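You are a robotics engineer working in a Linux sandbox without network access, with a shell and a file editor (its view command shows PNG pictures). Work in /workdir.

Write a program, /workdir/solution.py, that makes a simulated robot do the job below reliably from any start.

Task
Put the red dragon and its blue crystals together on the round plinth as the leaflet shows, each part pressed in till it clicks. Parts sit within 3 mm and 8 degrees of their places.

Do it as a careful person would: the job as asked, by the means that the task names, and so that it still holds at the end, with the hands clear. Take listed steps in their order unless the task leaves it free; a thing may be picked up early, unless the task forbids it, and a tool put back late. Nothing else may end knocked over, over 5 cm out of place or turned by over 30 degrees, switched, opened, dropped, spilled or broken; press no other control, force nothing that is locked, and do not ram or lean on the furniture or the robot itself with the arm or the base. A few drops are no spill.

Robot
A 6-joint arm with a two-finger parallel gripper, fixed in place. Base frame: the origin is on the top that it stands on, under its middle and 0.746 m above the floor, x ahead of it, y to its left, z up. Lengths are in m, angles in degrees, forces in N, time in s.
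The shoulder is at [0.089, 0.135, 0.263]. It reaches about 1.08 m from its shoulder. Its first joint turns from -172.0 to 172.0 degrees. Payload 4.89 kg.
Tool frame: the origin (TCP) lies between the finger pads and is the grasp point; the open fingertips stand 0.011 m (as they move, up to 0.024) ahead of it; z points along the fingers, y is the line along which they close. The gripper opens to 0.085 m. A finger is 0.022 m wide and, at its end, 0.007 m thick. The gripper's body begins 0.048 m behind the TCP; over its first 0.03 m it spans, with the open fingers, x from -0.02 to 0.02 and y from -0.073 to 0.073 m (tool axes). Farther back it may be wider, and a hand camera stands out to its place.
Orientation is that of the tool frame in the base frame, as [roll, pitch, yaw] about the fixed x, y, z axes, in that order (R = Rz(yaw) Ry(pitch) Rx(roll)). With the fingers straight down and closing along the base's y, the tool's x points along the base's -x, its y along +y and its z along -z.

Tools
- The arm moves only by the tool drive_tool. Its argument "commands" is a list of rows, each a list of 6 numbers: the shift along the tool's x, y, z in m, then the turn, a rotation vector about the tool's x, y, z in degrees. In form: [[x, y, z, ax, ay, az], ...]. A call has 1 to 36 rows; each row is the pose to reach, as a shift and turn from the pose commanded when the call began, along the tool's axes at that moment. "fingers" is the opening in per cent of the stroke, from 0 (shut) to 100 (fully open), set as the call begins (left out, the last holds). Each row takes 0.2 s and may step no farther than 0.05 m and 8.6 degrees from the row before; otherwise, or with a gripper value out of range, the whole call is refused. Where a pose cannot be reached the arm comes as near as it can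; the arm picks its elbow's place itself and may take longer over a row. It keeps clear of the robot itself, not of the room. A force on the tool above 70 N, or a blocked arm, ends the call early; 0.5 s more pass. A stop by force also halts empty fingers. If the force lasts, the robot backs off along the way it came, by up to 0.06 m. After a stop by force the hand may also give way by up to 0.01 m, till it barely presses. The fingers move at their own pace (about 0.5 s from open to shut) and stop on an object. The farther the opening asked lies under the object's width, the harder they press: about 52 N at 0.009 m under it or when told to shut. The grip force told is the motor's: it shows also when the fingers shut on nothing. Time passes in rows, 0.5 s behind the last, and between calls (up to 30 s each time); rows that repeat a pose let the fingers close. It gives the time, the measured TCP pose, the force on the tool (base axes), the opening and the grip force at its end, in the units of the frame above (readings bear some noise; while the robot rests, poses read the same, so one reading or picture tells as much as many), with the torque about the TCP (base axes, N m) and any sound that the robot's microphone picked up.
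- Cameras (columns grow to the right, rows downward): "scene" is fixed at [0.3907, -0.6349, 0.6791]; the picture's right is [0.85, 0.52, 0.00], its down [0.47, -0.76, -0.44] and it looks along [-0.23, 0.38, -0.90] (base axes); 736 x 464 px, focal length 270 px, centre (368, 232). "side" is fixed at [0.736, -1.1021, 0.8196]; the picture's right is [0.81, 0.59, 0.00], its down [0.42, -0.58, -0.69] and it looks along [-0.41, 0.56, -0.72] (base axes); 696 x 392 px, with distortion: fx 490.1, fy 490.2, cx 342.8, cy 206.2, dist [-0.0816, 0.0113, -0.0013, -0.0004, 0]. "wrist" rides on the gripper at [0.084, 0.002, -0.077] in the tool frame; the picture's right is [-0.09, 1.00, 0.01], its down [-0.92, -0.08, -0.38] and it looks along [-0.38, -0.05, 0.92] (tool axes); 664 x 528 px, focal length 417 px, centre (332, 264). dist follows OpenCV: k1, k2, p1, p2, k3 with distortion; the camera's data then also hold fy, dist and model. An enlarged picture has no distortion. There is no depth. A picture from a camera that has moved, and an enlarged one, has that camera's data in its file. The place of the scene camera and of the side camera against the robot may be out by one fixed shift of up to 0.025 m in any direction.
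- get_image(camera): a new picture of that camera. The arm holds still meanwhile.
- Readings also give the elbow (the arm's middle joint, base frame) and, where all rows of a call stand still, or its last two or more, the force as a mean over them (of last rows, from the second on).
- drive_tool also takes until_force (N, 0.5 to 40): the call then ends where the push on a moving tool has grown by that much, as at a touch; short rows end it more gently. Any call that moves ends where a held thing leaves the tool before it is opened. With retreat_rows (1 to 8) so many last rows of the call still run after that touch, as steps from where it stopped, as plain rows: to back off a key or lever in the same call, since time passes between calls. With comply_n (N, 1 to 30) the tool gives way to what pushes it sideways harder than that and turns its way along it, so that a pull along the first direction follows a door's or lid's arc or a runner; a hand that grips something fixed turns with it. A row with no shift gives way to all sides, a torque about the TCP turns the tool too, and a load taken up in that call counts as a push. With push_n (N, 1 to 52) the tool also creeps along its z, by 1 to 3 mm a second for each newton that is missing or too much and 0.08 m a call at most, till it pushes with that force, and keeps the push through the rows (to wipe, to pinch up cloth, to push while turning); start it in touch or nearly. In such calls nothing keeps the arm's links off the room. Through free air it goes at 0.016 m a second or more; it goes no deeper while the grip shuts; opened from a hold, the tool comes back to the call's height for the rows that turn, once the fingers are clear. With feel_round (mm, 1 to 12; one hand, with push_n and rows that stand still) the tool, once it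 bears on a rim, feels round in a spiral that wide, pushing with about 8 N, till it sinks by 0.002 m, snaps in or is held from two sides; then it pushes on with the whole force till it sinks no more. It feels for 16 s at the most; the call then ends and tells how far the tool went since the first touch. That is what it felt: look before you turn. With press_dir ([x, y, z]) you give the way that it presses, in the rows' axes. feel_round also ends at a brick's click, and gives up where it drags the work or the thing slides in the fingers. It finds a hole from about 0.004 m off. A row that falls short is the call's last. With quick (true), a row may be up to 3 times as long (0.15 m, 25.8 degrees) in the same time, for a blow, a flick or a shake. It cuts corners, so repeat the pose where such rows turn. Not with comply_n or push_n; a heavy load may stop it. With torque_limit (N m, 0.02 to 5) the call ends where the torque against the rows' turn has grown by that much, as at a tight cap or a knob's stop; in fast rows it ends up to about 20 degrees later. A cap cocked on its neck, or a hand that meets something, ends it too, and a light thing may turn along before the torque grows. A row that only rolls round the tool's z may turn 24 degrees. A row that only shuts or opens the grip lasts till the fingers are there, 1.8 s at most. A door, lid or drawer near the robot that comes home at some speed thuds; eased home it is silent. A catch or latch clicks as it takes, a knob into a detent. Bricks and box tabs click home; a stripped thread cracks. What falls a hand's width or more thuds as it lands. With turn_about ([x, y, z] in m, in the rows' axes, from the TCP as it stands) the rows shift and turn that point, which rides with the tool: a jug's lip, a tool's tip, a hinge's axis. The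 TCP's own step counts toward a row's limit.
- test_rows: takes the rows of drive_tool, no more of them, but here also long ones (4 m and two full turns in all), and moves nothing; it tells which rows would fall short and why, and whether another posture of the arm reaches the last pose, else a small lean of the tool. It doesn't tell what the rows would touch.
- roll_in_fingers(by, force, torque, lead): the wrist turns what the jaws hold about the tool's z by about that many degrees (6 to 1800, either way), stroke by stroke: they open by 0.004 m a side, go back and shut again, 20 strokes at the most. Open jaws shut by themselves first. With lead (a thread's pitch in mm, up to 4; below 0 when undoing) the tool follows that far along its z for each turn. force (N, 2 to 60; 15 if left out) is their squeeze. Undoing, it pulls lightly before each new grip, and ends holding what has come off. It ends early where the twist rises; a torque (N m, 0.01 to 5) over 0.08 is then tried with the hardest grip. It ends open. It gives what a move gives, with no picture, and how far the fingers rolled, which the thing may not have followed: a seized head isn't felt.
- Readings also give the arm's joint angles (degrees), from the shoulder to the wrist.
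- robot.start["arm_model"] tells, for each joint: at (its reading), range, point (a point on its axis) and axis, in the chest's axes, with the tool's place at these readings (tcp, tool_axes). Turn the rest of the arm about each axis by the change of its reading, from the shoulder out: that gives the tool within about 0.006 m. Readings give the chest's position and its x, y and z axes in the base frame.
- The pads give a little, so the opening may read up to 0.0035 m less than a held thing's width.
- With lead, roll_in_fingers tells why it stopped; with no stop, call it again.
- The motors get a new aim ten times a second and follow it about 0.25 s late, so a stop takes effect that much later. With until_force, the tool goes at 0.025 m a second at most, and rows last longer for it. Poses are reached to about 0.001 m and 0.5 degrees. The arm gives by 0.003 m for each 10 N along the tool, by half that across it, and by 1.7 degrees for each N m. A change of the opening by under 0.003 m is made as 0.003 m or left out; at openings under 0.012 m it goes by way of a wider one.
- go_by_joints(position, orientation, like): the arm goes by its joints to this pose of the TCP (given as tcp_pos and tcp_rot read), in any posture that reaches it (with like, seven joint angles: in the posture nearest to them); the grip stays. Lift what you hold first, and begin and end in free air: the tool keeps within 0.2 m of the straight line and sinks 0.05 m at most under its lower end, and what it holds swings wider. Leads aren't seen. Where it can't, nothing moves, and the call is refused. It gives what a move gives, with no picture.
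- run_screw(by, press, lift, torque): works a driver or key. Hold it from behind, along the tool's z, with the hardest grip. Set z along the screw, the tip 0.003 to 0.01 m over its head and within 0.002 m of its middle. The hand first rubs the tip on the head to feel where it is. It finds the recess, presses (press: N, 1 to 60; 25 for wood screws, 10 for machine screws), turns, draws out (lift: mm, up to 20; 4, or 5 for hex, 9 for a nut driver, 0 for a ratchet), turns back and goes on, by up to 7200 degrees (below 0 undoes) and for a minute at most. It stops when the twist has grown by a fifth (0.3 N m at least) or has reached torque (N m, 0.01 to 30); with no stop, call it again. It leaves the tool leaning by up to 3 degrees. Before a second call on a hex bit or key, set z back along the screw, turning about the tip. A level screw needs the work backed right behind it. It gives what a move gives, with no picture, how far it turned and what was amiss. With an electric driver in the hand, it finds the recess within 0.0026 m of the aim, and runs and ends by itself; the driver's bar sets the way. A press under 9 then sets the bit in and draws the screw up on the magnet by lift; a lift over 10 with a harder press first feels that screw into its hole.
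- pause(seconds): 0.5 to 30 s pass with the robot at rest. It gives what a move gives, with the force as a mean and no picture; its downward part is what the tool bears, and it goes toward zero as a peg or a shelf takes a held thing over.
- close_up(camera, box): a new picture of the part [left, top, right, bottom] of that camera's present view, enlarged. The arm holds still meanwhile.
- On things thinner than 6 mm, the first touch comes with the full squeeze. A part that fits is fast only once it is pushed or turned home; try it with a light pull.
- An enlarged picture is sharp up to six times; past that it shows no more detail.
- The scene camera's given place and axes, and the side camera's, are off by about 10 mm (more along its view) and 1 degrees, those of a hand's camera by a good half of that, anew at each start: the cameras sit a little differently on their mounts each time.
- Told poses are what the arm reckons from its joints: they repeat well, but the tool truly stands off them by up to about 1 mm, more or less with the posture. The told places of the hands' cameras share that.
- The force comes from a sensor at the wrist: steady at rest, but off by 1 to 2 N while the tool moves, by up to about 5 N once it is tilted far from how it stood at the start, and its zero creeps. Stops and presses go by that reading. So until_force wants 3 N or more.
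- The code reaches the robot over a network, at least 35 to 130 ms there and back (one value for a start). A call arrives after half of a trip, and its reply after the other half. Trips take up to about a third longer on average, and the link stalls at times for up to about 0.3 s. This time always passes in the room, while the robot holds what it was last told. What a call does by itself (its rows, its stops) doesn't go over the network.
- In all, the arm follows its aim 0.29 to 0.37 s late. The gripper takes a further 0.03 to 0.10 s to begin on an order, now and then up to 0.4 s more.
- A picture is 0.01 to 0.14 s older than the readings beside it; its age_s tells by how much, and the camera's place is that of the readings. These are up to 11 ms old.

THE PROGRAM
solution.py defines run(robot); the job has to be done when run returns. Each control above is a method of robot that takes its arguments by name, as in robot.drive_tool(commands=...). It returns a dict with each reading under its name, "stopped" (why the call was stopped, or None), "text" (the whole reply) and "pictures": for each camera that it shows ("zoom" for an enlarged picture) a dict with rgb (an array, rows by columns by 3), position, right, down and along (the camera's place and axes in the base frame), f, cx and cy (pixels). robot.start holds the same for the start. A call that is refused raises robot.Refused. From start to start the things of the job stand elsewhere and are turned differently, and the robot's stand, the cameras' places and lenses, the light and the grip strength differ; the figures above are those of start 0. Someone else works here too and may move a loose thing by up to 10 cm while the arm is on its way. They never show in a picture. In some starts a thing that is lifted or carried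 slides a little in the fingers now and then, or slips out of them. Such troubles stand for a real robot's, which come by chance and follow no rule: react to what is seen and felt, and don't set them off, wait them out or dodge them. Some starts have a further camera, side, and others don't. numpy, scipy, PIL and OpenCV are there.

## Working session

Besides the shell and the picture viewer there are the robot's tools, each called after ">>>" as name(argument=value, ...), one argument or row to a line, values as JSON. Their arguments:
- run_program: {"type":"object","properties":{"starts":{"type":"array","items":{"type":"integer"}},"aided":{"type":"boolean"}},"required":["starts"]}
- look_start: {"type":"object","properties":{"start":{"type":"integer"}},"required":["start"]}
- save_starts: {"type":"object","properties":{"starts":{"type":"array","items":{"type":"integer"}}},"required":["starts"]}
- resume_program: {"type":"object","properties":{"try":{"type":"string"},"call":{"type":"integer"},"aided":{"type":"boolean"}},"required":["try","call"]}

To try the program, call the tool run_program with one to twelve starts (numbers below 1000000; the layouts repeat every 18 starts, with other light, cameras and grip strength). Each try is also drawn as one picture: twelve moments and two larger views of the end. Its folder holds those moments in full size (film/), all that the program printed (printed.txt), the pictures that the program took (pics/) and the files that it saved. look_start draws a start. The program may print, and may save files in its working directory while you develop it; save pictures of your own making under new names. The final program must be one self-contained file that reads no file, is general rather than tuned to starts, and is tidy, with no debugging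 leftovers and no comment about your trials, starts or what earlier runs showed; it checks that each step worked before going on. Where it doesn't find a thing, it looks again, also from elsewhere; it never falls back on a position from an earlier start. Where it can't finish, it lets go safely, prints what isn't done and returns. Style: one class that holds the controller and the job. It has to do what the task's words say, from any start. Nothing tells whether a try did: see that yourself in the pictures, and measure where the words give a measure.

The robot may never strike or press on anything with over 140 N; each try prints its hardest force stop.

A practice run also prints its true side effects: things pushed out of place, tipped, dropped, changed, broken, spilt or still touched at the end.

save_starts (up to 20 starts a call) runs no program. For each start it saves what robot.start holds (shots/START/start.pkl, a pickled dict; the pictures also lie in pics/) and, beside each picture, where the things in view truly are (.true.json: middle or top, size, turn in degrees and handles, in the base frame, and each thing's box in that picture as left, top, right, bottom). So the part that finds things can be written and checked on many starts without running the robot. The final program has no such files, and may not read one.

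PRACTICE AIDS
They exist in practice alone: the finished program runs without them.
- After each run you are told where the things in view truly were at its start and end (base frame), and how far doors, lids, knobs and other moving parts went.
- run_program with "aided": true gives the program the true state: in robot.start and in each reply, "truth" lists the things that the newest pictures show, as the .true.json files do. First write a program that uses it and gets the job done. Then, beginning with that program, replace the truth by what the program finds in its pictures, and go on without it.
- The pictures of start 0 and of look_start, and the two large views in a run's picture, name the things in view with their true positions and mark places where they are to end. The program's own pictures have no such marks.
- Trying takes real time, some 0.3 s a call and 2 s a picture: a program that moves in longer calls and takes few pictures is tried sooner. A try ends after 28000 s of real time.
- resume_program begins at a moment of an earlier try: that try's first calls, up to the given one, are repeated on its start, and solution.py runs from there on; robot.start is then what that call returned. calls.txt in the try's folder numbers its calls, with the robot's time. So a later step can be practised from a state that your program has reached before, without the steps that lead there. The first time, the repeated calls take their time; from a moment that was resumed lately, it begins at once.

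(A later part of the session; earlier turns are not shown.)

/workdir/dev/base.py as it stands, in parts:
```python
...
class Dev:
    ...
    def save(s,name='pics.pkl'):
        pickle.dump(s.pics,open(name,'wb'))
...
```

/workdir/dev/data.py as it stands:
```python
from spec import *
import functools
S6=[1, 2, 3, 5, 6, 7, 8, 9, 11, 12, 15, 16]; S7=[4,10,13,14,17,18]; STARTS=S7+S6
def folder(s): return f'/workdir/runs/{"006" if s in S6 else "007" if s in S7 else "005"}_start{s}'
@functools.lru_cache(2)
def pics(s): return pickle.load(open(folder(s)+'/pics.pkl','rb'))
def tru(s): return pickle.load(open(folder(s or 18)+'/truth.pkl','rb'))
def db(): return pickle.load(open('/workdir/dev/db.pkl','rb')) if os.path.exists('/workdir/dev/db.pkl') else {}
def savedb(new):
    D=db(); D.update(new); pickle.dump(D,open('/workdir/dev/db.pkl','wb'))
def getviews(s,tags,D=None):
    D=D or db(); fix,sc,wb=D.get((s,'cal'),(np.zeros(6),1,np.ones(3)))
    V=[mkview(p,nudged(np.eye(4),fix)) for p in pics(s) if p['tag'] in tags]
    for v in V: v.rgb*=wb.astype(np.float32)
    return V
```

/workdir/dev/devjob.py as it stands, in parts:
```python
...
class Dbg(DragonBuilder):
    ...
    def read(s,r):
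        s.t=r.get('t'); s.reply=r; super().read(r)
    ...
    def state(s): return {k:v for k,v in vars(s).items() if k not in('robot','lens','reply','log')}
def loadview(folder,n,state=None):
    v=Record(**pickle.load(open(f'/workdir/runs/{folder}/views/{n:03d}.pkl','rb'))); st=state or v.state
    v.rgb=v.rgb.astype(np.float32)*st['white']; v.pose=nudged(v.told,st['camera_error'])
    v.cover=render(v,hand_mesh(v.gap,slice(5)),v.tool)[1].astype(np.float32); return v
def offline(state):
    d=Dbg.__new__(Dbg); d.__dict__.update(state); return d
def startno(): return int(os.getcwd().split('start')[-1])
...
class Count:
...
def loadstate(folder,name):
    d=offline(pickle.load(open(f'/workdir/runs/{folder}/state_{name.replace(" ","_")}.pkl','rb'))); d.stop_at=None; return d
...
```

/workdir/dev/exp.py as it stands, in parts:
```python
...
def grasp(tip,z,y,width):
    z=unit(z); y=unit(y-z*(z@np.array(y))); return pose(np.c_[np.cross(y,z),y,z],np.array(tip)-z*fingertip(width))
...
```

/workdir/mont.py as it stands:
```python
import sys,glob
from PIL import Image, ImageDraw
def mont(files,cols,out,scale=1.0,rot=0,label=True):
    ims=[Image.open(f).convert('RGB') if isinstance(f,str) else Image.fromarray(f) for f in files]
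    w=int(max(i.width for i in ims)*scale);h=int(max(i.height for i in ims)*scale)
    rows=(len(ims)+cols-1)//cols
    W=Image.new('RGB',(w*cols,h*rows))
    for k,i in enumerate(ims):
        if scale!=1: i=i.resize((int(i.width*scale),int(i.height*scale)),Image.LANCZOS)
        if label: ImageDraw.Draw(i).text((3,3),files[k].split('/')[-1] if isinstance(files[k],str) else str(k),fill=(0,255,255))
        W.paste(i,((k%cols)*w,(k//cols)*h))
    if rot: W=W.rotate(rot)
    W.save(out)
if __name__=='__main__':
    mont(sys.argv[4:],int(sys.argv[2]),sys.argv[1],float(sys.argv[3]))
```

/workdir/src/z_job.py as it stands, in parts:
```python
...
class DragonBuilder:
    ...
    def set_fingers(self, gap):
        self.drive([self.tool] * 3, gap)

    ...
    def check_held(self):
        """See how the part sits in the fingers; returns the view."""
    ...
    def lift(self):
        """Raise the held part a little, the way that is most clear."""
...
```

```bash
cd /workdir && sed -n 285,416p src/z_job.py
```

```text
        fits = {}
        for name in sorted(names, key=unlikeness):
            if name in WINGS and not fits.keys() & WINGS and self.find_racked_wing(lump, views, wide):
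                return
            fits[name] = search(views, shape_of(name, self.scale), lump.centre, 0.008)
            self.log("  try", name, fits[name].share, lump.centre, lump.size, lump.radius, lump.top)  #DEV
            if fits[name].share > 0.7 and (name not in WINGS or set(WINGS) & set(names) <= fits.keys()):
                break
        name = max(fits, key=lambda name: fits[name].share)
        if fits[name].share > SURE:
            self.poses[name] = fits[name].pose
            self.on_table.append(moved(fits[name].pose, shape_of(name, self.scale).middle))

    def find_racked_wing(self, lump, views, wide):
        """A wing that stands upright, and the rack under it, which also tells the two wings apart."""
        fits = []
        for name, rack in zip(WINGS, RACKS):
            if name in self.missing() and lump.top > self.table + 0.07:
                fit = search(views, shape_of(name, self.scale), lump.centre, 0.012, freedom=(0, 0, 1), count=3,
                             turns=Rotation.from_rotvec(np.outer(np.linspace(0, 2 * np.pi, 400), UP)))
                under = fit_standing(views + wide, self.model(rack).mesh,
                                     level([*fit.pose[:2, 3], self.table], heading(fit.pose[:, 0])), 1,
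                                     (8, 5, 3, 2, 1, 1), (2, 2, 0.5, 3, 0.01))
                fits.append(Record(share=fit.share + under.share, wing=fit.share, poses={name: fit.pose, rack: under.pose}))
                self.log("  try", name, fit.share, under.share, lump.centre, apart(fit.pose, under.pose))  #DEV
        if fits and best_of(fits).wing > SURE:
            self.poses.update(best_of(fits).poses)
            return True
        return False

    def seat_of(self, name):
        return self.poses["plinth"] @ shift(np.multiply(SEATS[name], self.scale * MM))

    def dragon(self, middle):
        """The plinth with what is mounted on it, as one shape."""
        seats = [inverse(self.poses["plinth"]) @ self.seat_of(name) for name in self.mounted]
        return Record(mesh=joined([self.model(name).mesh for name in ["plinth"] + self.mounted], [np.eye(4)] + seats),
                      middle=moved(inverse(self.poses["plinth"]), middle))

    def set_plinth(self, T):
        self.poses["plinth"] = T
        self.poses.update({name: self.seat_of(name) for name in self.mounted})

    def find_plinth_again(self):
        names, centre = ["plinth"] + self.mounted, self.poses["plinth"][:3, 3] + 0.018 * UP
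        for _ in range(3):
            spots = [spot_plinth(view, centre, 0.35) for view in self.wide_views(centre, 2)]
            centre = max(spots, key=lambda spot: spot.score).place if spots else centre
            self.set_plinth(pose(self.poses["plinth"][:3, :3], np.r_[centre[:2], self.table]))
            views = self.covered(self.views_of(centre, 0.115, 3, names), names)
            fit = fit_plinth(views, self.dragon(centre).mesh, self.poses["plinth"][:3, 3], (1,), 0.01)
            self.log("plinth again", fit.share, fit.pose[:3, 3])  #DEV
            if fit.share > SURE:
                return self.set_plinth(fit.pose)
        raise Setback("the plinth wasn't found again")

    def check_around(self, place, but):
        """Make sure with a wide picture that the things around a place, but one, still are where they were."""
        for view in self.wide_views(place, 1):
            doubted = []
            for name in self.loose(but):
                shape, T = shape_of(name, self.scale), self.poses[name]
                heart = moved(T, shape.heart)
                if within(view, project(view, heart), 15):
                    votes = vote_map(self.covered([view], [name])[0], heart, shape.radius)
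                    if vote([votes], shape, T[None, :3, :3], heart[None])[0] * MM ** 2 < -0.15 * shape.areas.min():
                        doubted.append(name)
            centre = self.poses["plinth"][:3, 3]
            if within(view, project(view, centre), 20):
                fit = refine(self.covered([view], ["plinth"] + self.mounted), self.dragon(centre), self.poses["plinth"],
                             (3, 2, 1), (1, 1, 0.5, 0.1, 0.1, 0.5))
                self.log("plinth check", fit.share, "doubted", doubted)  #DEV
                if fit.share < 0.45:
                    self.find_plinth_again()
            for name in doubted:
                self.locate(name)

    def loose(self, but):
        return [name for name in SEATS if name in self.poses and name not in self.mounted + [but]]

    def locate(self, name):
        """Look closely at how a part lies now, and search if it isn't where it was; returns the views that show it."""
        shape = shape_of(name, self.scale)
        for _ in range(3):
            if name not in self.poses:
                self.find_missing([], self.last_seen.get(name))
            if name not in self.poses:
                break
            guess = self.poses[name]
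            views = self.covered(self.views_of(moved(guess, shape.middle), shape.radius + 0.012, 2, [name]), [name])
            fit = refine(views, shape, guess)
            if fit.share < 0.68 and views:
                fit = best_of([fit, search(views, shape, moved(guess, shape.heart), 0.008)])
            self.log("locate", name, fit.share, np.round(apart(guess, fit.pose), 4), "up", fit.pose[2, :3].round(2))  #DEV
            if fit.share > SURE:
                self.poses[name] = fit.pose
                return views
            self.last_seen[name] = self.poses.pop(name)[:3, 3]
        return []

    def in_seat(self, name, height):
        """Whether a part stands in its seat, less than a height from home."""
        error = inverse(self.seat_of(name)) @ self.poses[name]
        turned = min(length(turn_of(error @ turn(UP * yaw))) for yaw in range(0, 360, 90 if name == "crystal" else 360))
        return length(error[:2, 3]) < 2.8 * MM and abs(error[2, 3]) < height and turned < 7.5

    # ------------------------------------------------------------ planning

    def free_spots(self, room, radius):
        """Up to five spots of the table with room for a part."""
        # The table top is convex, so it lies under everything between the things that stand on it.
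        feet = [moved(T, self.model(name).mesh.points) for name, T in self.poses.items() if name in ("leaflet",) + RACKS]
        sides = ConvexHull(np.vstack(feet + self.on_table + [self.poses["plinth"][:3, 3]])[:, :2]).equations
        spots = level_grid(np.r_[self.poses["plinth"][:2, 3], self.table], 0.5, 0.015).reshape(-1, 3)
        spots = spots[(spots[:, :2] @ sides[:, :2].T + sides[:, 2]).max(1) < -0.4 * radius]
        free = cKDTree(thinned(room.cloud.tree.data * [1, 1, 0], 4 * MM)[:, :2]).query(spots[:, :2])[0] - radius
        for _ in range(5):
            if free.max() > 4 * MM:
                yield spots[free.argmax()]
                free[length(spots - spots[free.argmax()]) < 0.09] = 0

    def places_for(self, name, room):
        """Where a part can be put: its seat first, then free rack holes and free spots on the table."""
        bulk, shape, places = bulk_of(name, self.scale), shape_of(name, self.scale), []
        pegged = bulk[:, 2].min() < -MM

        def add(T, on, fee):
            depth = 0 if on == "table" else (10.5 if pegged else 6.8) * self.scale * MM
            places.append(Record(pose=T, on=on, depth=depth, fee=fee, left=fee + 5, goal=on == "plinth"))

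        for yaw in range(0, 360, 90 if name == "crystal" else 360):
```

```bash
cd /workdir && cat src/h_room.py src/g_arm.py src/j_survey.py
```

```text
# ---------------------------------------------------------------- keeping clear of things

def thinned(points, step):
    return points[np.unique(np.floor(points / step) @ [1, 1e4, 1e8], return_index=True)[1]]


def surface(mesh, step):
    """Points all over a mesh, about a step apart."""
    corners = mesh.points[mesh.faces]
    areas = length(np.cross(corners[:, 1] - corners[:, 0], corners[:, 2] - corners[:, 0])) / 2
    face = spread(np.ceil(2 * areas / step ** 2))[0]
    shares = np.random.default_rng(2).dirichlet((0.7, 0.7, 0.7), len(face))
    return thinned(np.r_[mesh.points, np.einsum("nk,nkd->nd", shares, corners[face])], step)


@cache
def model_of(name, scale):
    mesh = mesh_of(SOLIDS[name], scale)
    return Record(mesh=mesh, skin=surface(mesh, {"stand": 12, "leaflet": 5}.get(name, 2) * MM))


@cache
def hand_balls(gap):
    """Balls (x, y, z, radius) that fill the hand at an opening."""
    x, z = gap / 2 / MM, fingertip(gap) / MM
    rim = [(y, z - 1) for y in range(-10, 11, 5)] + [(y, z - back) for y in (-10, 10) for back in (6, 12, 20, 30)]
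    balls = [[side * (x + out), y, ahead, 1] for side in BOTH for out in (1, 6.5) for y, ahead in rim]
    counts = (5, 4), (6, 2), (5, 4), (4, 2), (3, 2), (2, 3), (4, 1), (3, 1), (5, 1), (3, 2)
    for piece, ((kind, _, sides, rows), (along, across)) in enumerate(zip(hand_solids(gap), counts)):
        stations = (np.arange(along) + 0.5) / along * (len(rows) - 1)
        for row in np.array([np.interp(stations, range(len(rows)), column) for column in np.transpose(rows)]).T:
            radius = min(row[3:])
            balls += [[side * (row[0] + k * (row[3] - radius)), row[1] + k * (row[-1] - radius), row[2],
                       radius * (1.25 if piece > 2 and kind != "disc" else 1)]
                      for side in sides for k in np.linspace(-1, 1, across)]
    return np.array(balls)[:, [1, 0, 2, 3]] * [-MM, MM, MM, MM]


def arm_balls(joints):
    corners = arm_at(joints)[1]
    aside, link = unit(corners[:, 4] - corners[:, 3]), unit(corners[:, 5] - corners[:, 4])
    centres = [corners[:, int(k)] * (1 - k % 1) + corners[:, int(k) + 1] * (k % 1)
               for k in (0.6, 0.8, 1, 1.5, 2, 2.2, 2.4, 2.6, 2.8, 3, 3.5, 4, 4.5, 5, 5.8)]
    centres = np.stack(centres + [corners[:, 3] - 0.02 * aside, corners[:, 4] - 0.02 * link], 1)
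    return np.concatenate([centres, np.full_like(centres[..., :1], 0.068)], -1)


def cloud_of(points, step):
    """Points, with a search tree for exact distances to them and a grid of rough ones."""
    cells = np.round((points - points.min(0)) / step).astype(int)
    empty = np.ones(cells.max(0) + 1, bool)
    empty[tuple(cells.T)] = False
    return Record(tree=cKDTree(points, balanced_tree=False), corner=points.min(0), step=step,
                  rough=ndimage.distance_transform_edt(empty, step).astype(np.float32))


@lru_cache(3)
def cloud_around(things):
    return cloud_of(np.concatenate([moved(np.reshape(T, (4, 4)), model_of(name, scale).skin)
                                    for name, scale, T in things]), 0.01)


def distance_to(cloud, balls, most):
    """For each set of balls, how far it is from a cloud, up to most."""
    at = (balls[..., :3] - cloud.corner) / cloud.step
    cells = (at + 0.5).astype(int).clip(0, np.array(cloud.rough.shape) - 1)
    at -= cells
    far = np.sqrt(cloud.rough[cells[..., 0], cells[..., 1], cells[..., 2]] ** 2
                  + np.einsum("...i,...i", at, at) * cloud.step ** 2) - balls[..., 3]
    slack, least = 1.4 * cloud.step, far.min(1, keepdims=True)
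    close = (far < np.minimum(most, least + slack) + slack) & (least > -slack)
    far[close] = cloud.tree.query(balls[close, :3])[0] - balls[close, 3]
    return np.minimum(far.min(1), most)


def carried(T, balls):
    centres = balls[..., :3] @ T[:, :3, :3].transpose(0, 2, 1) + T[:, None, :3, 3]
    return np.concatenate([centres, balls[..., 3:] + 0 * centres[..., :1]], -1)


def clearance(room, T, balls, most=0.015, floor=0.0):
    """For tool poses, how far the arm and the balls that ride with the tool are from everything; -1 out of reach."""
    joints, clear = joints_at(T), np.full(len(T), -1.0)
    reached = joint_room(joints) > 0
    balls = np.concatenate([carried(T, balls)[reached], arm_balls(joints[reached])], 1)
    above = (balls[..., 2] - balls[..., 3]).min(1) - room.table - (floor + 0 * clear)[reached]
    before = ((room.wall[:3, 3] - balls[..., :3]) @ room.wall[:3, 1] - balls[..., 3]).min(1)
    clear[reached] = np.min([above, before, distance_to(room.cloud, balls, most)], 0)
    return clear


def straight(A, B, step):
    """Tool poses from just after A to B."""
    distance, turned = apart(A, B)
    count = int(max(distance / step, turned / 7)) + 1
    return [shift((B[:3, 3] - A[:3, 3]) * k) @ A @ turn(turn_of(inverse(A) @ B) * k)
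            for k in np.arange(1, count + 1) / count]


def sweep(A, B):
    """Close tool poses from A to B: the TCP goes straight and the hand turns as evenly moving joints would turn it."""
    a, b = joints_at(A), joints_at(B)
    turns = Rotation.from_matrix(arm_at(np.linspace(a, b, 21))[0][:, :3, :3])
    count = int(max(apart(A, B)[0] / 0.013, np.degrees((turns[1:] * turns[:-1].inv()).magnitude().max()) * 8)) + 2
    T = arm_at(np.linspace(a, b, count))[0]
    T[:, :3, 3] = np.linspace(A[:3, 3], B[:3, 3], count)
    return T


def route(room, start, goal, balls):
    """Sweeps that lead clear of everything from start to goal, or None."""
    ends, rng = np.array([start, goal]), np.random.default_rng(3)
    if np.isnan(joints_at(ends)).any():
        return None
    at_ends = clearance(room, ends, balls)
    at_ends -= 0.3 * abs(at_ends) + 0.5 * MM

    def free(T):
        away = T[:, None, :3, 3] - ends[:, :3, 3]
        turned = length((T[:, None, :3, :3] - ends[:, :3, :3]).reshape(-1, 2, 9))
        needed = np.minimum((at_ends + 0.1 * np.maximum(length(away) - 0.04, 0) + 0.01 * turned).min(1), 0.012)
        floor = np.clip(2 * (length(away[..., :2]).min(1) - 0.04), 0, room.floor)
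        return clearance(room, T, balls, floor=floor) >= needed

    stops = [shift(UP * rise) @ T @ shift(-UP * back) for T in (start, goal) for back in (0, 0.04, 0.08)
             for rise in (0, 0.03, 0.06, 0.1, 0.15, 0.2, 0.3) if rise or back]
    direct = sweep(start, goal)
    for share, size in zip(rng.uniform(-0.4, 1.4, 90).clip(0, 1), rng.random(90)):
        T = direct[round(share * (len(direct) - 1))]
        stops.append(shift((rng.normal(size=3) * 0.1 + 0.25 * UP * rng.random()) * size) @ T
                     @ turn(rng.normal(size=3) * 20 * size * (0 < share < 1)))
    stops, inward = np.array(stops), room.wall[:3, 1]
    over_table = stops[:, :3, 3] @ inward > min(room.edge, *ends[:, :3, 3] @ inward) - 0.005
    stops = np.r_[ends, stops[over_table & free(stops) & (joint_room(joints_at(stops)) > 0)]]
    joints = joints_at(stops)
    costs = length(stops[:, None, :3, 3] - stops[:, :3, 3]) + length(joints[:, None] - joints) * MM + 0.04
    tested, nearness = {}, np.exp(-costs / 0.2)
    while len(tested) < 400:
        before = dijkstra(costs, indices=1, return_predecessors=True)[1]
        if before[0] < 0:
            break
        a, sweeps = 0, []
        while a != 1:
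            b = before[a]
            if (a, b) not in tested:
                T = tested[a, b] = sweep(stops[a], stops[b])
                if not (free(T[::5]).all() and free(T).all() and abs(np.diff(joints_at(T), axis=0)).max() < 12):
                    costs[a, b] = costs[b, a] = 0
                    # Sweeps between stops near these two are likely to be blocked as well.
                    alike = np.outer(nearness[a], nearness[b])
                    costs += 0.05 * (alike + alike.T) * (costs > 0)
                    break
            sweeps.append(tested[a, b])
            a = b
        else:
            return sweeps
    return None
# ---------------------------------------------------------------- the arm and the hand

SHOULDER = np.array([0.06, 0.0, 0.263])
UPPER_ARM, FOREARM, WRIST_ASIDE, WRIST_LINK, HAND = 0.425, 0.392, 0.134, 0.1, 0.2419


def joints_at(T):
    """Joint angles for tool poses, with the elbow up; NaN where the arm doesn't reach."""
    wrist = T[..., :3, 3] - HAND * T[..., :3, 2] - SHOULDER
    with np.errstate(invalid="ignore"):
        pan = np.arctan2(wrist[..., 1], wrist[..., 0]) - np.arcsin(WRIST_ASIDE / length(wrist[..., :2]))
        out = np.stack([np.cos(pan), np.sin(pan), 0 * pan], -1)
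        aside = np.cross(UP, out)
        link = unit(np.cross(T[..., :3, 2], aside))
        wrist = wrist - WRIST_LINK * link
        far, high = (wrist * out).sum(-1), wrist[..., 2]
        elbow = np.arccos((far ** 2 + high ** 2 - UPPER_ARM ** 2 - FOREARM ** 2) / (2 * UPPER_ARM * FOREARM))
    lift = np.arctan2(far, high) - np.arctan2(FOREARM * np.sin(elbow), UPPER_ARM + FOREARM * np.cos(elbow))
    return np.degrees(np.stack([
        pan, lift, elbow, lift + elbow + np.arctan2(link[..., 2], (link * out).sum(-1)),
        np.radians(angle(T[..., :3, 2], aside)),
        np.arctan2((link * T[..., :3, 1]).sum(-1), -(link * T[..., :3, 0]).sum(-1))], -1))


def joint_room(joints):
    """Degrees left before a joint ends or the arm meets itself or its stand's pole; negative beyond that."""
    pan, lift, elbow, pitch, swing, roll = np.moveaxis(joints, -1, 0)
    pole = (complex(*POLE) * MM - complex(*SHOULDER[:2])) * np.exp(-1j * np.radians(pan))
    bend = UPPER_ARM * np.sin(np.radians(lift))
    wrist = bend + FOREARM * np.sin(np.radians(lift + elbow))
    to_pole = np.min([abs(pole - bend) - 0.098, abs(pole - wrist + 0.04j) - 0.095,
                      abs(pole - np.clip(pole.real, bend, wrist)) - 0.087], 0)
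    return np.nan_to_num(np.min([
        np.degrees(to_pole / abs(pole)), pan + 135, 118 - pan, lift + 12, 100 - lift, elbow - 14, 157 - elbow,
        pitch + 20, 260 - pitch, swing - 24, 141 - swing, np.maximum(108 - swing, 103 - abs(pitch - 120)),
        171 - abs(roll)], 0), nan=-90)


def arm_at(joints):
    """Tool poses for joint angles, and the corners of the arm from the shoulder to the flange."""
    pan, lift, elbow, pitch, swing, roll = np.radians(np.moveaxis(joints, -1, 0))[..., None]
    out = np.concatenate([np.cos(pan), np.sin(pan), 0 * pan], -1)
    aside = np.cross(UP, out)
    link = out * np.cos(pitch - lift - elbow) + UP * np.sin(pitch - lift - elbow)
    z = aside * np.cos(swing) + np.cross(aside, link) * np.sin(swing)
    y = link * np.sin(roll) - np.cross(z, link) * np.cos(roll)
    bend = SHOULDER + UPPER_ARM * (out * np.sin(lift) + UP * np.cos(lift))
    wrist = bend + FOREARM * (out * np.sin(lift + elbow) + UP * np.cos(lift + elbow))
    middle = wrist + WRIST_ASIDE * aside + WRIST_LINK * link
    T = np.zeros(pan.shape[:-1] + (4, 4)) + np.eye(4)
    T[..., :3, :] = np.stack([np.cross(y, z), y, z, middle + HAND * z], -1)
    return T, np.stack([SHOULDER + WRIST_ASIDE * aside, bend + WRIST_ASIDE * aside, bend, wrist,
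                        wrist + WRIST_ASIDE * aside, middle, middle + 0.07 * z], -2)


def fingertip(gap):
    """How far the fingertips stand ahead of the TCP at an opening."""
    return np.sqrt(0.0575 ** 2 - (gap / 2 - 0.0057) ** 2) - 0.033


def hand_solids(gap):
    """Pads, finger links, palm, camera and the box opposite it, with x as the line along which the fingers close."""
    x, z = gap / 2 / MM, fingertip(gap) / MM
    far = np.hypot(x - 5.1, z + 32.5)
    swing = np.arctan2(z + 32.5, x - 5.1) - np.arccos((far ** 2 + 31.8 ** 2 - 48 ** 2) / (2 * far * 31.8))
    knee = [30.6 + 31.8 * np.cos(swing), 0, -88 + 31.8 * np.sin(swing)]
    return [("block", BLACK, BOTH, [[x + 3.75, 0, z - 37.5, 3.75, 11], [x + 3.75, 0, z, 3.75, 11]]),
            ("block", BLACK, BOTH, [[x + 22, 0, z - 56, 8, 7.5], [x + 13, 0, z - 45, 12, 7.5],
                                    [x + 9, 0, z - 32, 5, 7.5], [x + 8, 0, z - 6, 3.5, 7.5]]),
            ("bar", BLACK, BOTH, [[13.2, 0, -77.5, 6, 19.5], [x * 1.08 + 7, 0, z - 40.5, 5.5, 19.5]]),
            ("bar", BLACK, BOTH, [knee + [8, 13.5], [x + 24.5, 0, z - 47, 6, 13.5]]),
            ("bar", BLACK, BOTH, [[30.6, 0, -83.5, 7, 7], knee + [7, 13]]),
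            ("block", BLACK, ONE, [[0, 0, -100, 42, 30], [0, 0, -78, 40, 20], [0, 0, -63, 20, 16]]),
            ("disc", BLACK, ONE, [[0, 0, -190, 44], [0, 0, -140, 40], [0, 0, -90, 38]]),
            ("bar", BLACK, ONE, [[0, -101, -126, 16, 16], [0, -83, -80, 16, 16]]),
            ("bar", BLACK, ONE, [[0, -35, -138, 10, 7], [0, -88, -108, 10, 7]]),
            ("block", BLACK, ONE, [[0, 46, -135, 22, 15], [0, 46, -88, 22, 15]])]


def hand_mesh(gap, pieces=slice(None)):
    mesh = mesh_of(hand_solids(gap)[pieces])
    mesh.points = moved(turn(90 * UP), mesh.points)
    return mesh
# ---------------------------------------------------------------- finding things in wide pictures

def view_of(picture):
    U, _, V = np.linalg.svd(np.stack([picture["right"], picture["down"], picture["along"]], 1))
    told, rgb = pose(U @ V, picture["position"]), picture["rgb"].astype(np.float32)
    return Record(rgb=rgb, told=told, pose=told, f=picture["f"], centre=np.array([picture["cx"], picture["cy"]]) - 0.5,
                  cover=np.zeros(rgb.shape[:2], np.float32), doubt=0.3)


def spot_plinth(view, centre, half):
    """The place that looks most like a colourless disc of the plinth's size on the warm-coloured top."""
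    step = 4 * MM
    grid = level_grid(centre, half, step)
    pixels = project(view, grid)
    seen = within(view, pixels) & (sample(view.cover, pixels) == 0)
    warmth = np.where(seen, -cv2.blur(blueness(sample(view.rgb, pixels)), (3, 3)), np.nan)
    around = np.radians(np.arange(0, 360, 20))
    inner, rim, outer = (np.array([np.roll(warmth, np.round(k * radius / step).astype(int), (0, 1))
                                   for k in np.c_[np.cos(around), np.sin(around)]]) for radius in (0.05, 0.072, 0.102))
    contrast = np.nan_to_num(outer - np.maximum(rim, (inner + rim) / 2)).clip(-0.2, 0.4)
    score = cv2.blur(np.sort(contrast, 0)[2:12].mean(0), (5, 5))
    return Record(place=grid[np.unravel_index(score.argmax(), score.shape)], score=score.max())


def fit_standing(views, mesh, T, size, reaches, doubt):
    """Refine place, heading and size (doubt in mm, degrees and per cent) of a thing that stands level."""
    cameras = [inverse(view.pose) for view in views]

    def placed(x, k):
        sized = np.diag([size * (1 + x[4] / 100)] * 3 + [1])
        return shift(np.r_[x[5 + 2 * k:][:2], 0] * MM) @ cameras[k] @ T @ level(x[:3] * MM, x[3]) @ sized

    x, _, share = fit_edges(views, mesh, placed, np.r_[doubt, np.repeat([view.doubt for view in views], 2)], reaches)
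    return Record(pose=T @ level(x[:3] * MM, x[3]), size=size * (1 + x[4] / 100), share=share)


def best_of(fits):
    return max(fits, key=lambda fit: fit.share)


def fit_plinth(views, mesh, foot, sizes, size_doubt):
    """The plinth's pose and size, from a rough place."""
    doubt = (10, 10, 0.1, 15, size_doubt)
    fit = best_of(fit_standing(views[:2], mesh, level(foot, yaw), size, (12, 8, 5, 3), doubt)
                  for yaw in range(0, 360, 24) for size in sizes)
    fit = best_of(fit_standing(views[:2], mesh, fit.pose @ turn(UP * yaw), fit.size, (5, 3, 2, 1), doubt)
                  for yaw in range(0, 360, 90))
    return best_of(fit_standing(views, mesh, shift(UP * rise * MM) @ fit.pose, fit.size, (2, 1.5, 1, 0.6, 0.6),
                                (5, 5, 1, 5, size_doubt)) for rise in (0, -2, 2))


def fit_leaflet(views, mesh, plinth):
    """The pose and size of the big pale card that leans back behind the plinth."""
    maps = []
    for view in views:
        rgb = cv2.blur(view.rgb, (3, 3))
        pale = soft((0.2 - np.hypot(redness(rgb), blueness(rgb) + 0.08)) / 0.05) * soft((rgb[..., 1] - 85) / 20)
        ink = cv2.morphologyEx(rgb[..., 1], cv2.MORPH_BLACKHAT, np.ones((21, 21))) > 0.5 * rgb[..., 1]
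        paper = cv2.morphologyEx(pale, cv2.MORPH_CLOSE, np.ones((21, 21)))
        maps.append(np.pad((pale + paper - 1 + 2 * paper * ink) * (view.cover == 0), 1))
    across, up = (grid.ravel() for grid in np.meshgrid(np.linspace(-1.25, 1.25, 26), np.linspace(-0.25, 0.95, 13)))
    half, deep, high = mesh.points.max(0)
    points = np.c_[across * half, (2 * up - 1) * deep, np.maximum(up, 0) * high]
    weights = np.where((abs(across) < 1) & (up > 0), 1, -0.5 * (up < 0.4))

    def score(x):
        turns = Rotation.from_rotvec(x[:, 2:] * UP).as_matrix()
        places = points @ turns.transpose(0, 2, 1) + (x * [1, 1, 0] + plinth)[:, None]
        return sum(sample(votes.astype(np.float32), project(view, places) + 1) @ weights
                   for view, votes in zip(views, maps))

    rng = np.random.default_rng(4)
    yaw, aside, behind = rng.uniform((-np.pi, -0.35, 0.15), (np.pi, 0.35, 0.6), (4000, 3)).T
    x = np.c_[aside * np.cos(yaw) - behind * np.sin(yaw), aside * np.sin(yaw) + behind * np.cos(yaw), yaw]
    for stride in (1, 0.7, 0.5, 0.3, 0.2, 0.1, 0):
        x = x[np.argsort(-score(x))[:20]]
        x = np.r_[x, np.repeat(x, 20, 0) + rng.normal(size=(400, 3)) * [0.04, 0.04, 0.15] * stride]
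    return best_of(fit_standing(views, mesh, level(x[0] * [1, 1, 0] + plinth, np.degrees(x[0, 2])), size,
                                (25, 15, 10, 6, 4, 3), (20, 20, 2, 5, 5)) for size in (0.95, 1.05))


def blobs(views, centre, half, blue=False):
    """Lumps of space that are red (or blue) in all the views that show them, the largest first."""
    step = 6 * MM
    space = level_grid(centre, half, step) + UP * np.arange(0.5 * step, 0.15, step)[:, None, None, None]
    shape, space = space.shape[:3], space.reshape(-1, space.shape[2], 3).astype(np.float32)
    hits, seen = np.zeros((2,) + space.shape[:2], np.float32)
    for view in views:
        rgb = cv2.blur(view.rgb, (3, 3))
        tint = blueness(rgb) if blue else redness(rgb)
        usual = cv2.morphologyEx(cv2.blur(tint, (5, 5)), cv2.MORPH_OPEN, np.ones((int(view.f / 4),) * 2))
        mask = (tint > np.maximum(usual + 0.35, 0.3 if blue else 0.6)) & (view.cover == 0)
        local = moved(inverse(view.pose).astype(np.float32), space)
        pixels = to_pixels(view, local)
        shown = within(view, pixels) & (sample(view.cover, pixels) == 0)
        hits += shown * sample(cv2.dilate(mask.astype(np.float32), np.ones((5, 5))), pixels)
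        seen += shown
    labels, count = ndimage.label(((hits > 1.7) & (hits > 0.78 * seen)).reshape(shape), np.ones((3, 3, 3)))
    at = labels.ravel() > 0
    space, labels = space.reshape(-1, 3)[at], labels.ravel()[at]
    lumps = [space[labels == k + 1].astype(float) for k in range(count)]
    return [Record(centre=lump.mean(0), top=lump[:, 2].max(), size=len(lump),
                   radius=np.percentile(length(lump - lump.mean(0)), 95))
            for lump in sorted(lumps, key=len, reverse=True) if len(lump) >= 12]
```

```bash
cd /workdir && cat dev/devjob.py dev/sol_dev.py dev/core.py dev/ed.py; ls runs | tail -12; ls runs/021_start8 | head
```

```text
from data import *
import traceback
class Dbg(DragonBuilder):
    n=0; tag=''
    def read(s,r):
        s.t=r.get('t'); s.reply=r; super().read(r)
    def log(s,*a):
        print(f'[{s.t:.0f}s p{s.n}]',' '.join(' '.join(str(np.round(x,3) if isinstance(x,np.ndarray) else round(float(x),2) if isinstance(x,(float,np.floating)) else x) for x in a).split()),flush=True)
    def note(s,r,o):
        why=r['stopped'] or ('out of reach' in r['text'] and r['text'][:200])
        if why and 'until_force' not in o: s.log('stopped',str(why)[:110],r['wrist_force'])
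        for l in r['text'].split('\n'):
            if 'heard' in l: s.log(l,r['wrist_force'])
    def keep(s,v):
        tr=getattr(s.robot,'truth',None) or []; old=s.__dict__.setdefault('tr',{})
        for t in tr:
            n=t['name']; c=np.array(t['centre']); L=old.setdefault(n,[])
            if not s.held and all(length(c-x)>0.004 for x in L[-(2 if 'wing' in n else 1):]):
                if len(L)>=(2 if 'wing' in n else 1) and not ('wing' in n and any(length(c-x)<0.004 for x in L)): s.log('TRUE',n,L[-1],'->',c,t['yaw'],t.get('tilt'))
                L.append(c)
        v.truth=tr
        os.makedirs('views',exist_ok=True); s.n+=1; v.n=s.n
        pickle.dump(dict(vars(v),rgb=v.rgb.astype(np.uint8),cover=None,tag=s.tag,state=s.state()),open(f'views/{s.n:03d}.pkl','wb'))
    def state(s): return {k:v for k,v in vars(s).items() if k not in('robot','lens','reply','log')}
def loadview(folder,n,state=None):
    v=Record(**pickle.load(open(f'/workdir/runs/{folder}/views/{n:03d}.pkl','rb'))); st=state or v.state
    v.rgb=v.rgb.astype(np.float32)*st['white']; v.pose=nudged(v.told,st['camera_error'])
    v.cover=render(v,hand_mesh(v.gap,slice(5)),v.tool)[1].astype(np.float32); return v
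def offline(state):
    d=Dbg.__new__(Dbg); d.__dict__.update(state); return d
def startno(): return int(os.getcwd().split('start')[-1])
NM={'wing':'right wing','wing2':'left wing'}
def from_db(s):
    D=db(); d=Dbg.__new__(Dbg); d.t=0; d.scale=D[s,'cal'][1]; d.table=D[s,'plinth'][2,3]; d.sizes={'stand':1.0}; d.mounted=[]; d.held=None; d.failures={n:[] for n in SEATS}; d.gap=0.085
    d.poses={'stand':np.eye(4),**{NM.get(n,n):D[s,n] for n in ['plinth','crystal','body','tail','wing','wing2','neck','head'] if (s,n) in D}}
    yaw=heading(d.poses['left wing'][:3,3]-d.poses['right wing'][:3,3])
    for w,r in zip(WINGS,RACKS): d.poses[r]=level([*d.poses[w][:2,3],d.table],yaw)
    t=tru(s).get('leaflet')
    d.poses['leaflet'],d.sizes['leaflet']=D[s,'leaflet'] if (s,'leaflet') in D else (level(t['centre'][:2]+[d.table],t['yaw']),t['size'][0]/.424) if t else (d.poses[RACKS[0]]@shift([.19,.25,0]),1.0)
    d.footprints=np.array([d.poses[n][:3,3] for n in SEATS if n in d.poses]); return d
class Count:
    def __init__(s,r): s.r=r; s.calls=0; s.truth=None; s.start=r.start; s.Refused=r.Refused
    def __getattr__(s,k):
        def f(**kw):
            s.calls+=1; r=getattr(s.r,k)(**kw); s.truth=r.get('truth'); return r
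        return f
def _cp(s,name):
    pickle.dump(dict(s.state(),lens=s.lens),open(f'state_{name.replace(" ","_")}.pkl','wb')); s.log('=== checkpoint',name,'call',s.robot.calls); s.tag=name
    if name==getattr(s,'stop_at',None): raise RuntimeError('dev stop')
Dbg.checkpoint=_cp
def loadstate(folder,name):
    d=offline(pickle.load(open(f'/workdir/runs/{folder}/state_{name.replace(" ","_")}.pkl','rb'))); d.stop_at=None; return d
def resumed(robot,folder,name):
    d=loadstate(folder,name); d.robot=Count(robot); d.read(robot.start); return d
import sys,resource; sys.path.insert(0,'/workdir/dev')
from devjob import *
def run(robot):
    sys.stdout,out=open('log.txt','w'),sys.stdout
    try: Dbg(Count(robot)).run()
    except Exception: traceback.print_exc(file=sys.stdout)
    sys.stdout.flush(); sys.stdout=out; L=open('log.txt').readlines()
    print(L[-1][:150].strip(),'| setbacks',sum('SETBACK' in l for l in L),'MB',resource.getrusage(0).ru_maxrss//1000,'cpu',round(time.process_time()))
import os; os.environ["OMP_NUM_THREADS"]=os.environ["OPENBLAS_NUM_THREADS"]="1"
import glob,sys,pickle,time,os
for _f in sorted(glob.glob('/workdir/src/[a-z]_*.py')): exec(compile(open(_f).read(),_f,'exec'))
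np.set_printoptions(precision=4,suppress=True,linewidth=200)
def mkview(p,fix=np.eye(4)):
    U,_,V=np.linalg.svd(np.stack([p['right'],p['down'],p['along']],1))
    told=pose(U@V,p['position'])
    return Record(doubt=0.3,rgb=p['rgb'].astype(np.float32),told=told,pose=told@fix,f=p['f'],centre=np.array([p['cx'],p['cy']])-0.5,cover=np.zeros(p['rgb'].shape[:2],np.float32),tag=p.get('tag'),tool=p.get('tool'),gap=p.get('gap'),camera=p.get('camera'))
def overlay(view,items,up=1,crop=None):
    im=cv2.resize(view.rgb.clip(0,255).astype(np.uint8),None,fx=up,fy=up,interpolation=cv2.INTER_CUBIC)
    allp=[]
    for mesh,T in items:
        e=visible_edges(view,mesh,T,5000); u=(project(view,moved(T,e.points))+0.5)*up-0.5; allp.append(u)
        u=np.round(u).astype(int); im[u[:,1].clip(0,im.shape[0]-1),u[:,0].clip(0,im.shape[1]-1)]=(0,255,255)
    if crop:
        u=np.concatenate(allp) if sum(map(len,allp)) else np.array([[0,0],im.shape[1::-1]]); c=(u.min(0)+u.max(0))/2; h=(u.max(0)-u.min(0)).max()/2*1.15+5
        M=np.array([[crop/2/h,0,crop/2-c[0]*crop/2/h],[0,crop/2/h,crop/2-c[1]*crop/2/h]])
        im=cv2.warpAffine(cv2.resize(view.rgb.clip(0,255).astype(np.uint8),None,fx=up,fy=up),M,(crop,crop),flags=cv2.INTER_CUBIC)
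        u=np.round(u@M[:,:2].T+M[:,2]).astype(int).clip(0,crop-1); im[u[:,1],u[:,0]]=(0,255,255)
    return im
sys.path.insert(0,'/workdir')
from mont import mont
def loadpic(f):
    import json
    from PIL import Image
    j=json.load(open(f[:-4]+'.json')); j['rgb']=np.array(Image.open(f).convert('RGB')); return j
def sub(f,a,b,n=1):
    f='/workdir/'+f; s=open(f).read(); assert s.count(a)>=1,(f,a); assert n==0 or s.count(a)==n,(f,a,s.count(a)); open(f,'w').write(s.replace(a,b))
def between(f,a,b,new):
    f='/workdir/'+f; s=open(f).read(); i=s.index(a); j=s.index(b,i) if b else len(s); open(f,'w').write(s[:i]+new+s[j:])
017_start8
017_start9
018_start5
018_start6
019_start5
020_start5
021_start1
021_start2
021_start3
021_start4
021_start7
021_start8
calls.txt
film
film.png
log.txt
pics
printed.txt
solution.py
state_body.pkl
state_crystal.pkl
views
```

```bash
cd /workdir && grep -v "press" runs/021_start8/log.txt | sed -n 1,200p | grep -n -B14 -A6 "slipped" | cut -c1-220; grep -n -B6 -A2 -i "left the\|leaves\|lost\|slip" runs/021_start8/calls.txt | cut -c1-250 | head -40
```

```text
54-[279s p54] heard: snap [2.9, 2.9, 28.9]
55-[289s p54] TRUE crystal cluster [ 0.225 -0.468 0.017] -> [ 0.088 -0.62 0.038] 180.0 0
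56-[293s p56] locate crystal 0.96 [0. 0.391] up [-0. 0. 1.]
57-[293s p56] plinth after 0.76 [-0.1 0.1 -0. ]
58-[293s p56] SEATED crystal [-0.1 -0. -0.2] [-0. 0. 89.9]
59-[293s p56] === checkpoint body call 206
60-[304s p59] locate body 0.83 [0. 0.063] up [ 0.99 -0. -0.16]
61-[304s p59] plan body 7.72 ['table', 'plinth'] () 0
62-[310s p59] grasp 1 z [-0.87 0. -0.5 ] tilt 39.0
63-[310s p60] pregrasp 0.83 [-0.2 0.1 0. ]
64-[314s p60] gripped 14.0 16.27 [-1. 0.5 0.8]
65-[316s p61] in hand 0.83 [ 0. 1. -1.] [ 1.2 0. -0.2] sd [0.3 0.3 0.3 0.3 0.2 0.2] gap 14.0
66-[316s p61] stopped stopped in row 10: the held thing left the tool; the commanded pose is now the measured one [-1.6, 0.7, -1.0]
67-[316s p61] heard: thud [-1.6, 0.7, -1.0]
68:[320s p61] SETBACK the body slipped out of the fingers
69-[323s p61] TRUE dragon body [ 0.312 -0.941 0.018] -> [-0.054 -1.191 0.018] 143.0 99
70-[357s p71] SETBACK the body wasn't found
71-[408s p81] SETBACK the body wasn't found
72-[459s p91] SETBACK the body wasn't found
73-[508s p101] SETBACK the body wasn't found
74-[562s p111] SETBACK the body wasn't found
```

```bash
cd /workdir && for s in 2 3 4 7; do echo == $s; grep -v "press" runs/021_start$s/log.txt | grep -B7 -A2 "slipped" | cut -c1-200; done
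```

```text
== 2
[356s p64] gripped 9.7 7.43 [-2.2 1.4 -0.2]
[357s p65] in hand 0.67 [ 0.6 -0.8 0.1] [-0.8 0.1 1.6] sd [1. 0.5 1. 0.4 0.6 1.2] gap 9.7
[364s p65] carried to left rack 7.93 up [0. 0. 1.] tilt 68.0
[364s p66] in hand 0.86 [ 0.4 -0.4 -0.7] [-0. -1. -0.5] sd [1. 0.5 0.9 0.4 0.5 1. ] gap 9.7
[364s p66] aim 0.66 [-0.8 1. 0.3] -0.02
[368s p66] feel from 8.35
[368s p66] stopped stopped in row 10: the held thing left the tool; the commanded pose is now the measured one [-0.4, 0.2, 0.0]
[376s p66] SETBACK the tail slipped out of the fingers
[380s p66] TRUE dragon tail [ 0.683 -0.334 0.019] -> [0.518 0.007 0.019] -52.0 85
[392s p70] try tail 0.84 [0.509 0. 0.012] 117 0.04 0.03
== 3
[482s p84] plan tail 18.17 ['table', 'plinth', 'plinth'] () 0
[493s p84] grasp 49 z [-0.83 0.31 0.46] tilt 11.0
[493s p85] pregrasp 0.89 [ 0.2 -0.1 0.1]
[497s p85] gripped 10.9 7.31 [ 0.5 -0.3 1.9]
[499s p86] in hand 0.91 [0.6 0.5 0.5] [-1.6 0.8 1.6] sd [0.3 0.3 0.4 0.4 0.5 0.4] gap 10.9
[502s p86] stopped stopped in row 6: the held thing left the tool; the commanded pose is now the measured one [0.7, -0.1, 1.4]
[502s p86] heard: thud [0.7, -0.1, 1.4]
[504s p86] SETBACK the tail slipped out of the fingers
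[507s p86] TRUE dragon tail [0.864 0.075 0.005] -> [0.967 0.243 0.013] -10.0 88
[519s p90] try tail 0.87 [0.962 0.234 0.005] 97 0.04 0.03
[526s p92] locate tail 0.88 [0.001 0.136] up [ 0.98 -0.2 0.03]
[526s p92] plan tail 11.54 ['left rack', 'plinth'] () 0
[534s p92] grasp 46 z [-0.62 0.59 -0.52] tilt 43.0
[534s p93] pregrasp 0.81 [-0.1 0. 0.2]
[538s p93] gripped 8.8 7.31 [ 0.7 -0.1 1.5]
[540s p94] in hand 0.77 [ 0.3 0.1 -0.5] [-0.5 1.1 1.2] sd [0.7 0.4 0.8 0.3 0.4 0.8] gap 8.8
[540s p94] stopped stopped in row 5: the held thing left the tool; the commanded pose is now the measured one [1.1, 0.1, 1.2]
[542s p94] SETBACK the tail slipped out of the fingers
[545s p94] TRUE dragon tail [0.967 0.243 0.013] -> [1.135 0.32 0.013] -59.0 84
[558s p98] try tail 0.9 [1.126 0.315 0.004] 77 0.04 0.03
== 4
[540s p89] locate neck 0.94 [0. 0.403] up [ 0.99 -0.08 -0.09]
[540s p89] plan neck 12.48 ['left rack', 'plinth'] () 0
[547s p89] grasp 1 z [-0.87 0. -0.5 ] tilt 35.0
[547s p90] pregrasp 0.94 [ 0.1 -0.1 0.3]
[551s p90] gripped 15.7 18.02 [ 1.4 -0.1 2.1]
[553s p91] in hand 0.94 [-0.1 -1.4 -1.2] [-2.5 0.8 -1.6] sd [0.3 0.3 0.6 0.4 0.4 1.5] gap 15.7
[553s p91] stopped stopped in row 15: the held thing left the tool; the commanded pose is now the measured one [0.9, -0.6, -1.0]
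[557s p91] SETBACK the neck slipped out of the fingers
[559s p91] TRUE dragon neck [ 0.185 -0.319 0.006] -> [ 0.088 -0.318 0.006] 27.0 107
[571s p95] try neck 0.95 [ 0.091 -0.323 0.008] 36 0.02 0.02
== 7
[340s p60] plan tail 10.98 ['left rack', 'plinth'] () 0
[350s p60] grasp 41 z [ 0.2 -0.81 -0.55] tilt 64.0
[350s p61] pregrasp 0.92 [ 0. 0. -0.1]
[355s p61] gripped 12.1 9.41 [ 3.2 -0.3 -2.9]
[356s p62] in hand 0.91 [-2.4 -0.1 1.2] [-1.1 6.3 0.5] sd [0.4 0.4 0.4 0.4 0.8 0.7] gap 12.1
[356s p62] stopped stopped in row 9: the held thing left the tool; the commanded pose is now the measured one [2.5, -1.0, -3.6]
[356s p62] heard: thud [2.5, -1.0, -3.6]
[359s p62] SETBACK the tail slipped out of the fingers
[362s p62] TRUE dragon tail [ 0.157 -0.35 0.001] -> [ 0.156 -0.465 0.003] -157.0 54
[375s p66] try tail 0.82 [ 0.167 -0.454 0.005] 100 0.05 0.02
```

```bash
cd /workdir && sed -n 222,240p runs/021_start8/calls.txt | cut -c1-260; python -c "
import sys; sys.path.insert(0,'dev')
from devjob import *
for n in (61,62,63,64):
    v=loadview('021_start8',n); print(n,v.tool[:3,3],v.state['last_seen'])
print({k:T[:3,3] for k,T in v.state['poses'].items()}); print(v.state['poses']['leaflet'])
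ims=[loadview('021_start8',n).rgb.clip(0,255).astype(np.uint8) for n in (62,63,64,65)]
from PIL import Image
Image.fromarray(np.vstack([np.hstack(ims[:2]),np.hstack(ims[2:])])).save('v/a.png')
"
```

```text
222 316.4 s close_up
223 319.8 s drive_tool
224 321.8 s drive_tool
225 322.8 s drive_tool
226 322.8 s get_image
227 326.0 s drive_tool
228 326.9 s drive_tool
229 327.0 s get_image
230 330.4 s drive_tool
231 331.3 s drive_tool
232 331.4 s get_image
233 333.7 s drive_tool
234 334.6 s drive_tool
235 334.7 s get_image
236 337.8 s drive_tool
237 338.7 s drive_tool
238 338.8 s get_image
239 341.5 s drive_tool
240 342.4 s drive_tool
61 [ 0.2711 -0.9232  0.0712] {'crystal': array([ 0.3027, -0.8313,  0.0027])}
62 [ 0.1838 -0.8454  0.265 ] {'crystal': array([ 0.3027, -0.8313,  0.0027]), 'body': array([ 0.225 , -0.9001, -0.0077])}
63 [ 0.385  -0.8056  0.2027] {'crystal': array([ 0.3027, -0.8313,  0.0027]), 'body': array([ 0.225 , -0.9001, -0.0077])}
64 [ 0.142  -0.9501  0.264 ] {'crystal': array([ 0.3027, -0.8313,  0.0027]), 'body': array([ 0.225 , -0.9001, -0.0077])}
{'stand': array([0., 0., 0.]), 'leaflet': array([-0.1877, -0.566 , -0.0017]), 'plinth': array([ 0.05  , -0.5684, -0.0077]), 'left wing': array([ 0.0723, -0.3528,  0.0177]), 'left rack': array([ 0.0713, -0.3527, -0.0081]), 'right wing': array([ 0.0868, -0.7324,  0.0176]), 'right rack': array([ 0.0859, -0.7325, -0.0083]), 'neck': array([ 0.2632, -0.2769,  0.0038]), 'tail': array([ 0.2978, -0.6542,  0.0023]), 'head': array([-0.0002, -0.3908,  0.0008]), 'crystal': array([ 0.0883, -0.6206,  0.0133])}
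[[-0.1262 -0.992   0.     -0.1877]
 [ 0.992  -0.1262  0.     -0.566 ]
 [ 0.      0.      1.     -0.0017]
 [ 0.      0.      0.      1.    ]]
```

View /workdir/v/a.png

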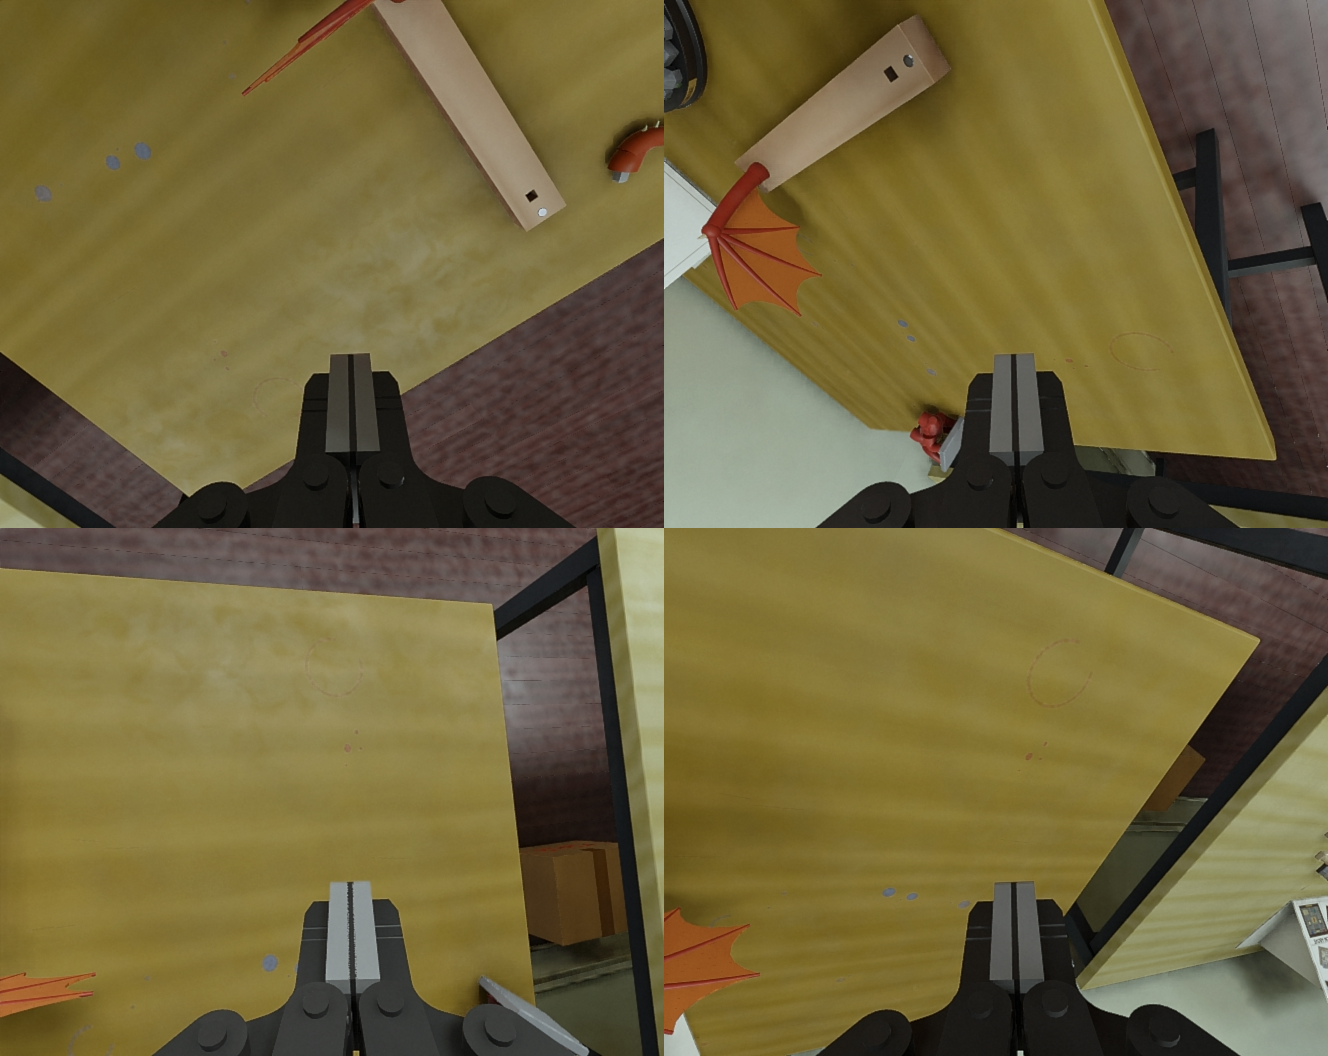

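```bash
cd /workdir && sed -n 217,224p runs/021_start8/calls.txt; cat > solution.py <<'EOF'
import sys; sys.path.insert(0,'/workdir/dev')
from devjob import *
CASES={8:('021_start8',61),4:('021_start4',91),7:('021_start7',62),3:('021_start3',86),2:('021_start2',65)}
def run(robot):
    folder,n=CASES[startno()]
    st=loadview(folder,n).state
    d=offline(st); d.lens=loadstate(folder,'crystal').lens; d.robot=Count(robot); held=d.held; d.held=None; d.read(robot.start); d.n=0
    w=held.grasp.width
    print('width',w,'gap',d.gap)
    d.set_fingers(w-0.002); print('gap',d.gap,d.reply['gripper_force'])
    d.held=held
    try:
        d.lift()
        for g in (None,0):
            if g is not None: d.set_fingers(g)
            for k in range(5):
                d.check_held(); r=robot.pause(seconds=3); d.read(r); print('  gap',r['finger_gap'],r['gripper_force'])
    except Setback as e: print(e)
EOF
for s in 4 7 3 2; do echo == $s; done; grep -n "55[0-3]\.[0-9] s" runs/021_start4/calls.txt; grep -n "35[0-6]\.[0-9] s" runs/021_start7/calls.txt;  grep -n "49[3-9]\.[0-9] s" runs/021_start3/calls.txt
```

```text
217 310.1 s drive_tool
218 310.2 s close_up
219 312.8 s drive_tool
220 314.4 s drive_tool
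221 316.3 s drive_tool
222 316.4 s close_up
223 319.8 s drive_tool
224 321.8 s drive_tool
== 4
== 7
== 3
== 2
402:402 550.9 s drive_tool
403:403 552.7 s drive_tool
404:404 552.8 s close_up
238:238 350.1 s drive_tool
239:239 350.3 s close_up
240:240 352.9 s drive_tool
241:241 354.6 s drive_tool
242:242 356.3 s drive_tool
243:243 356.5 s close_up
322:322 495.4 s drive_tool
323:323 496.9 s drive_tool
324:324 498.7 s drive_tool
325:325 498.8 s close_up
```

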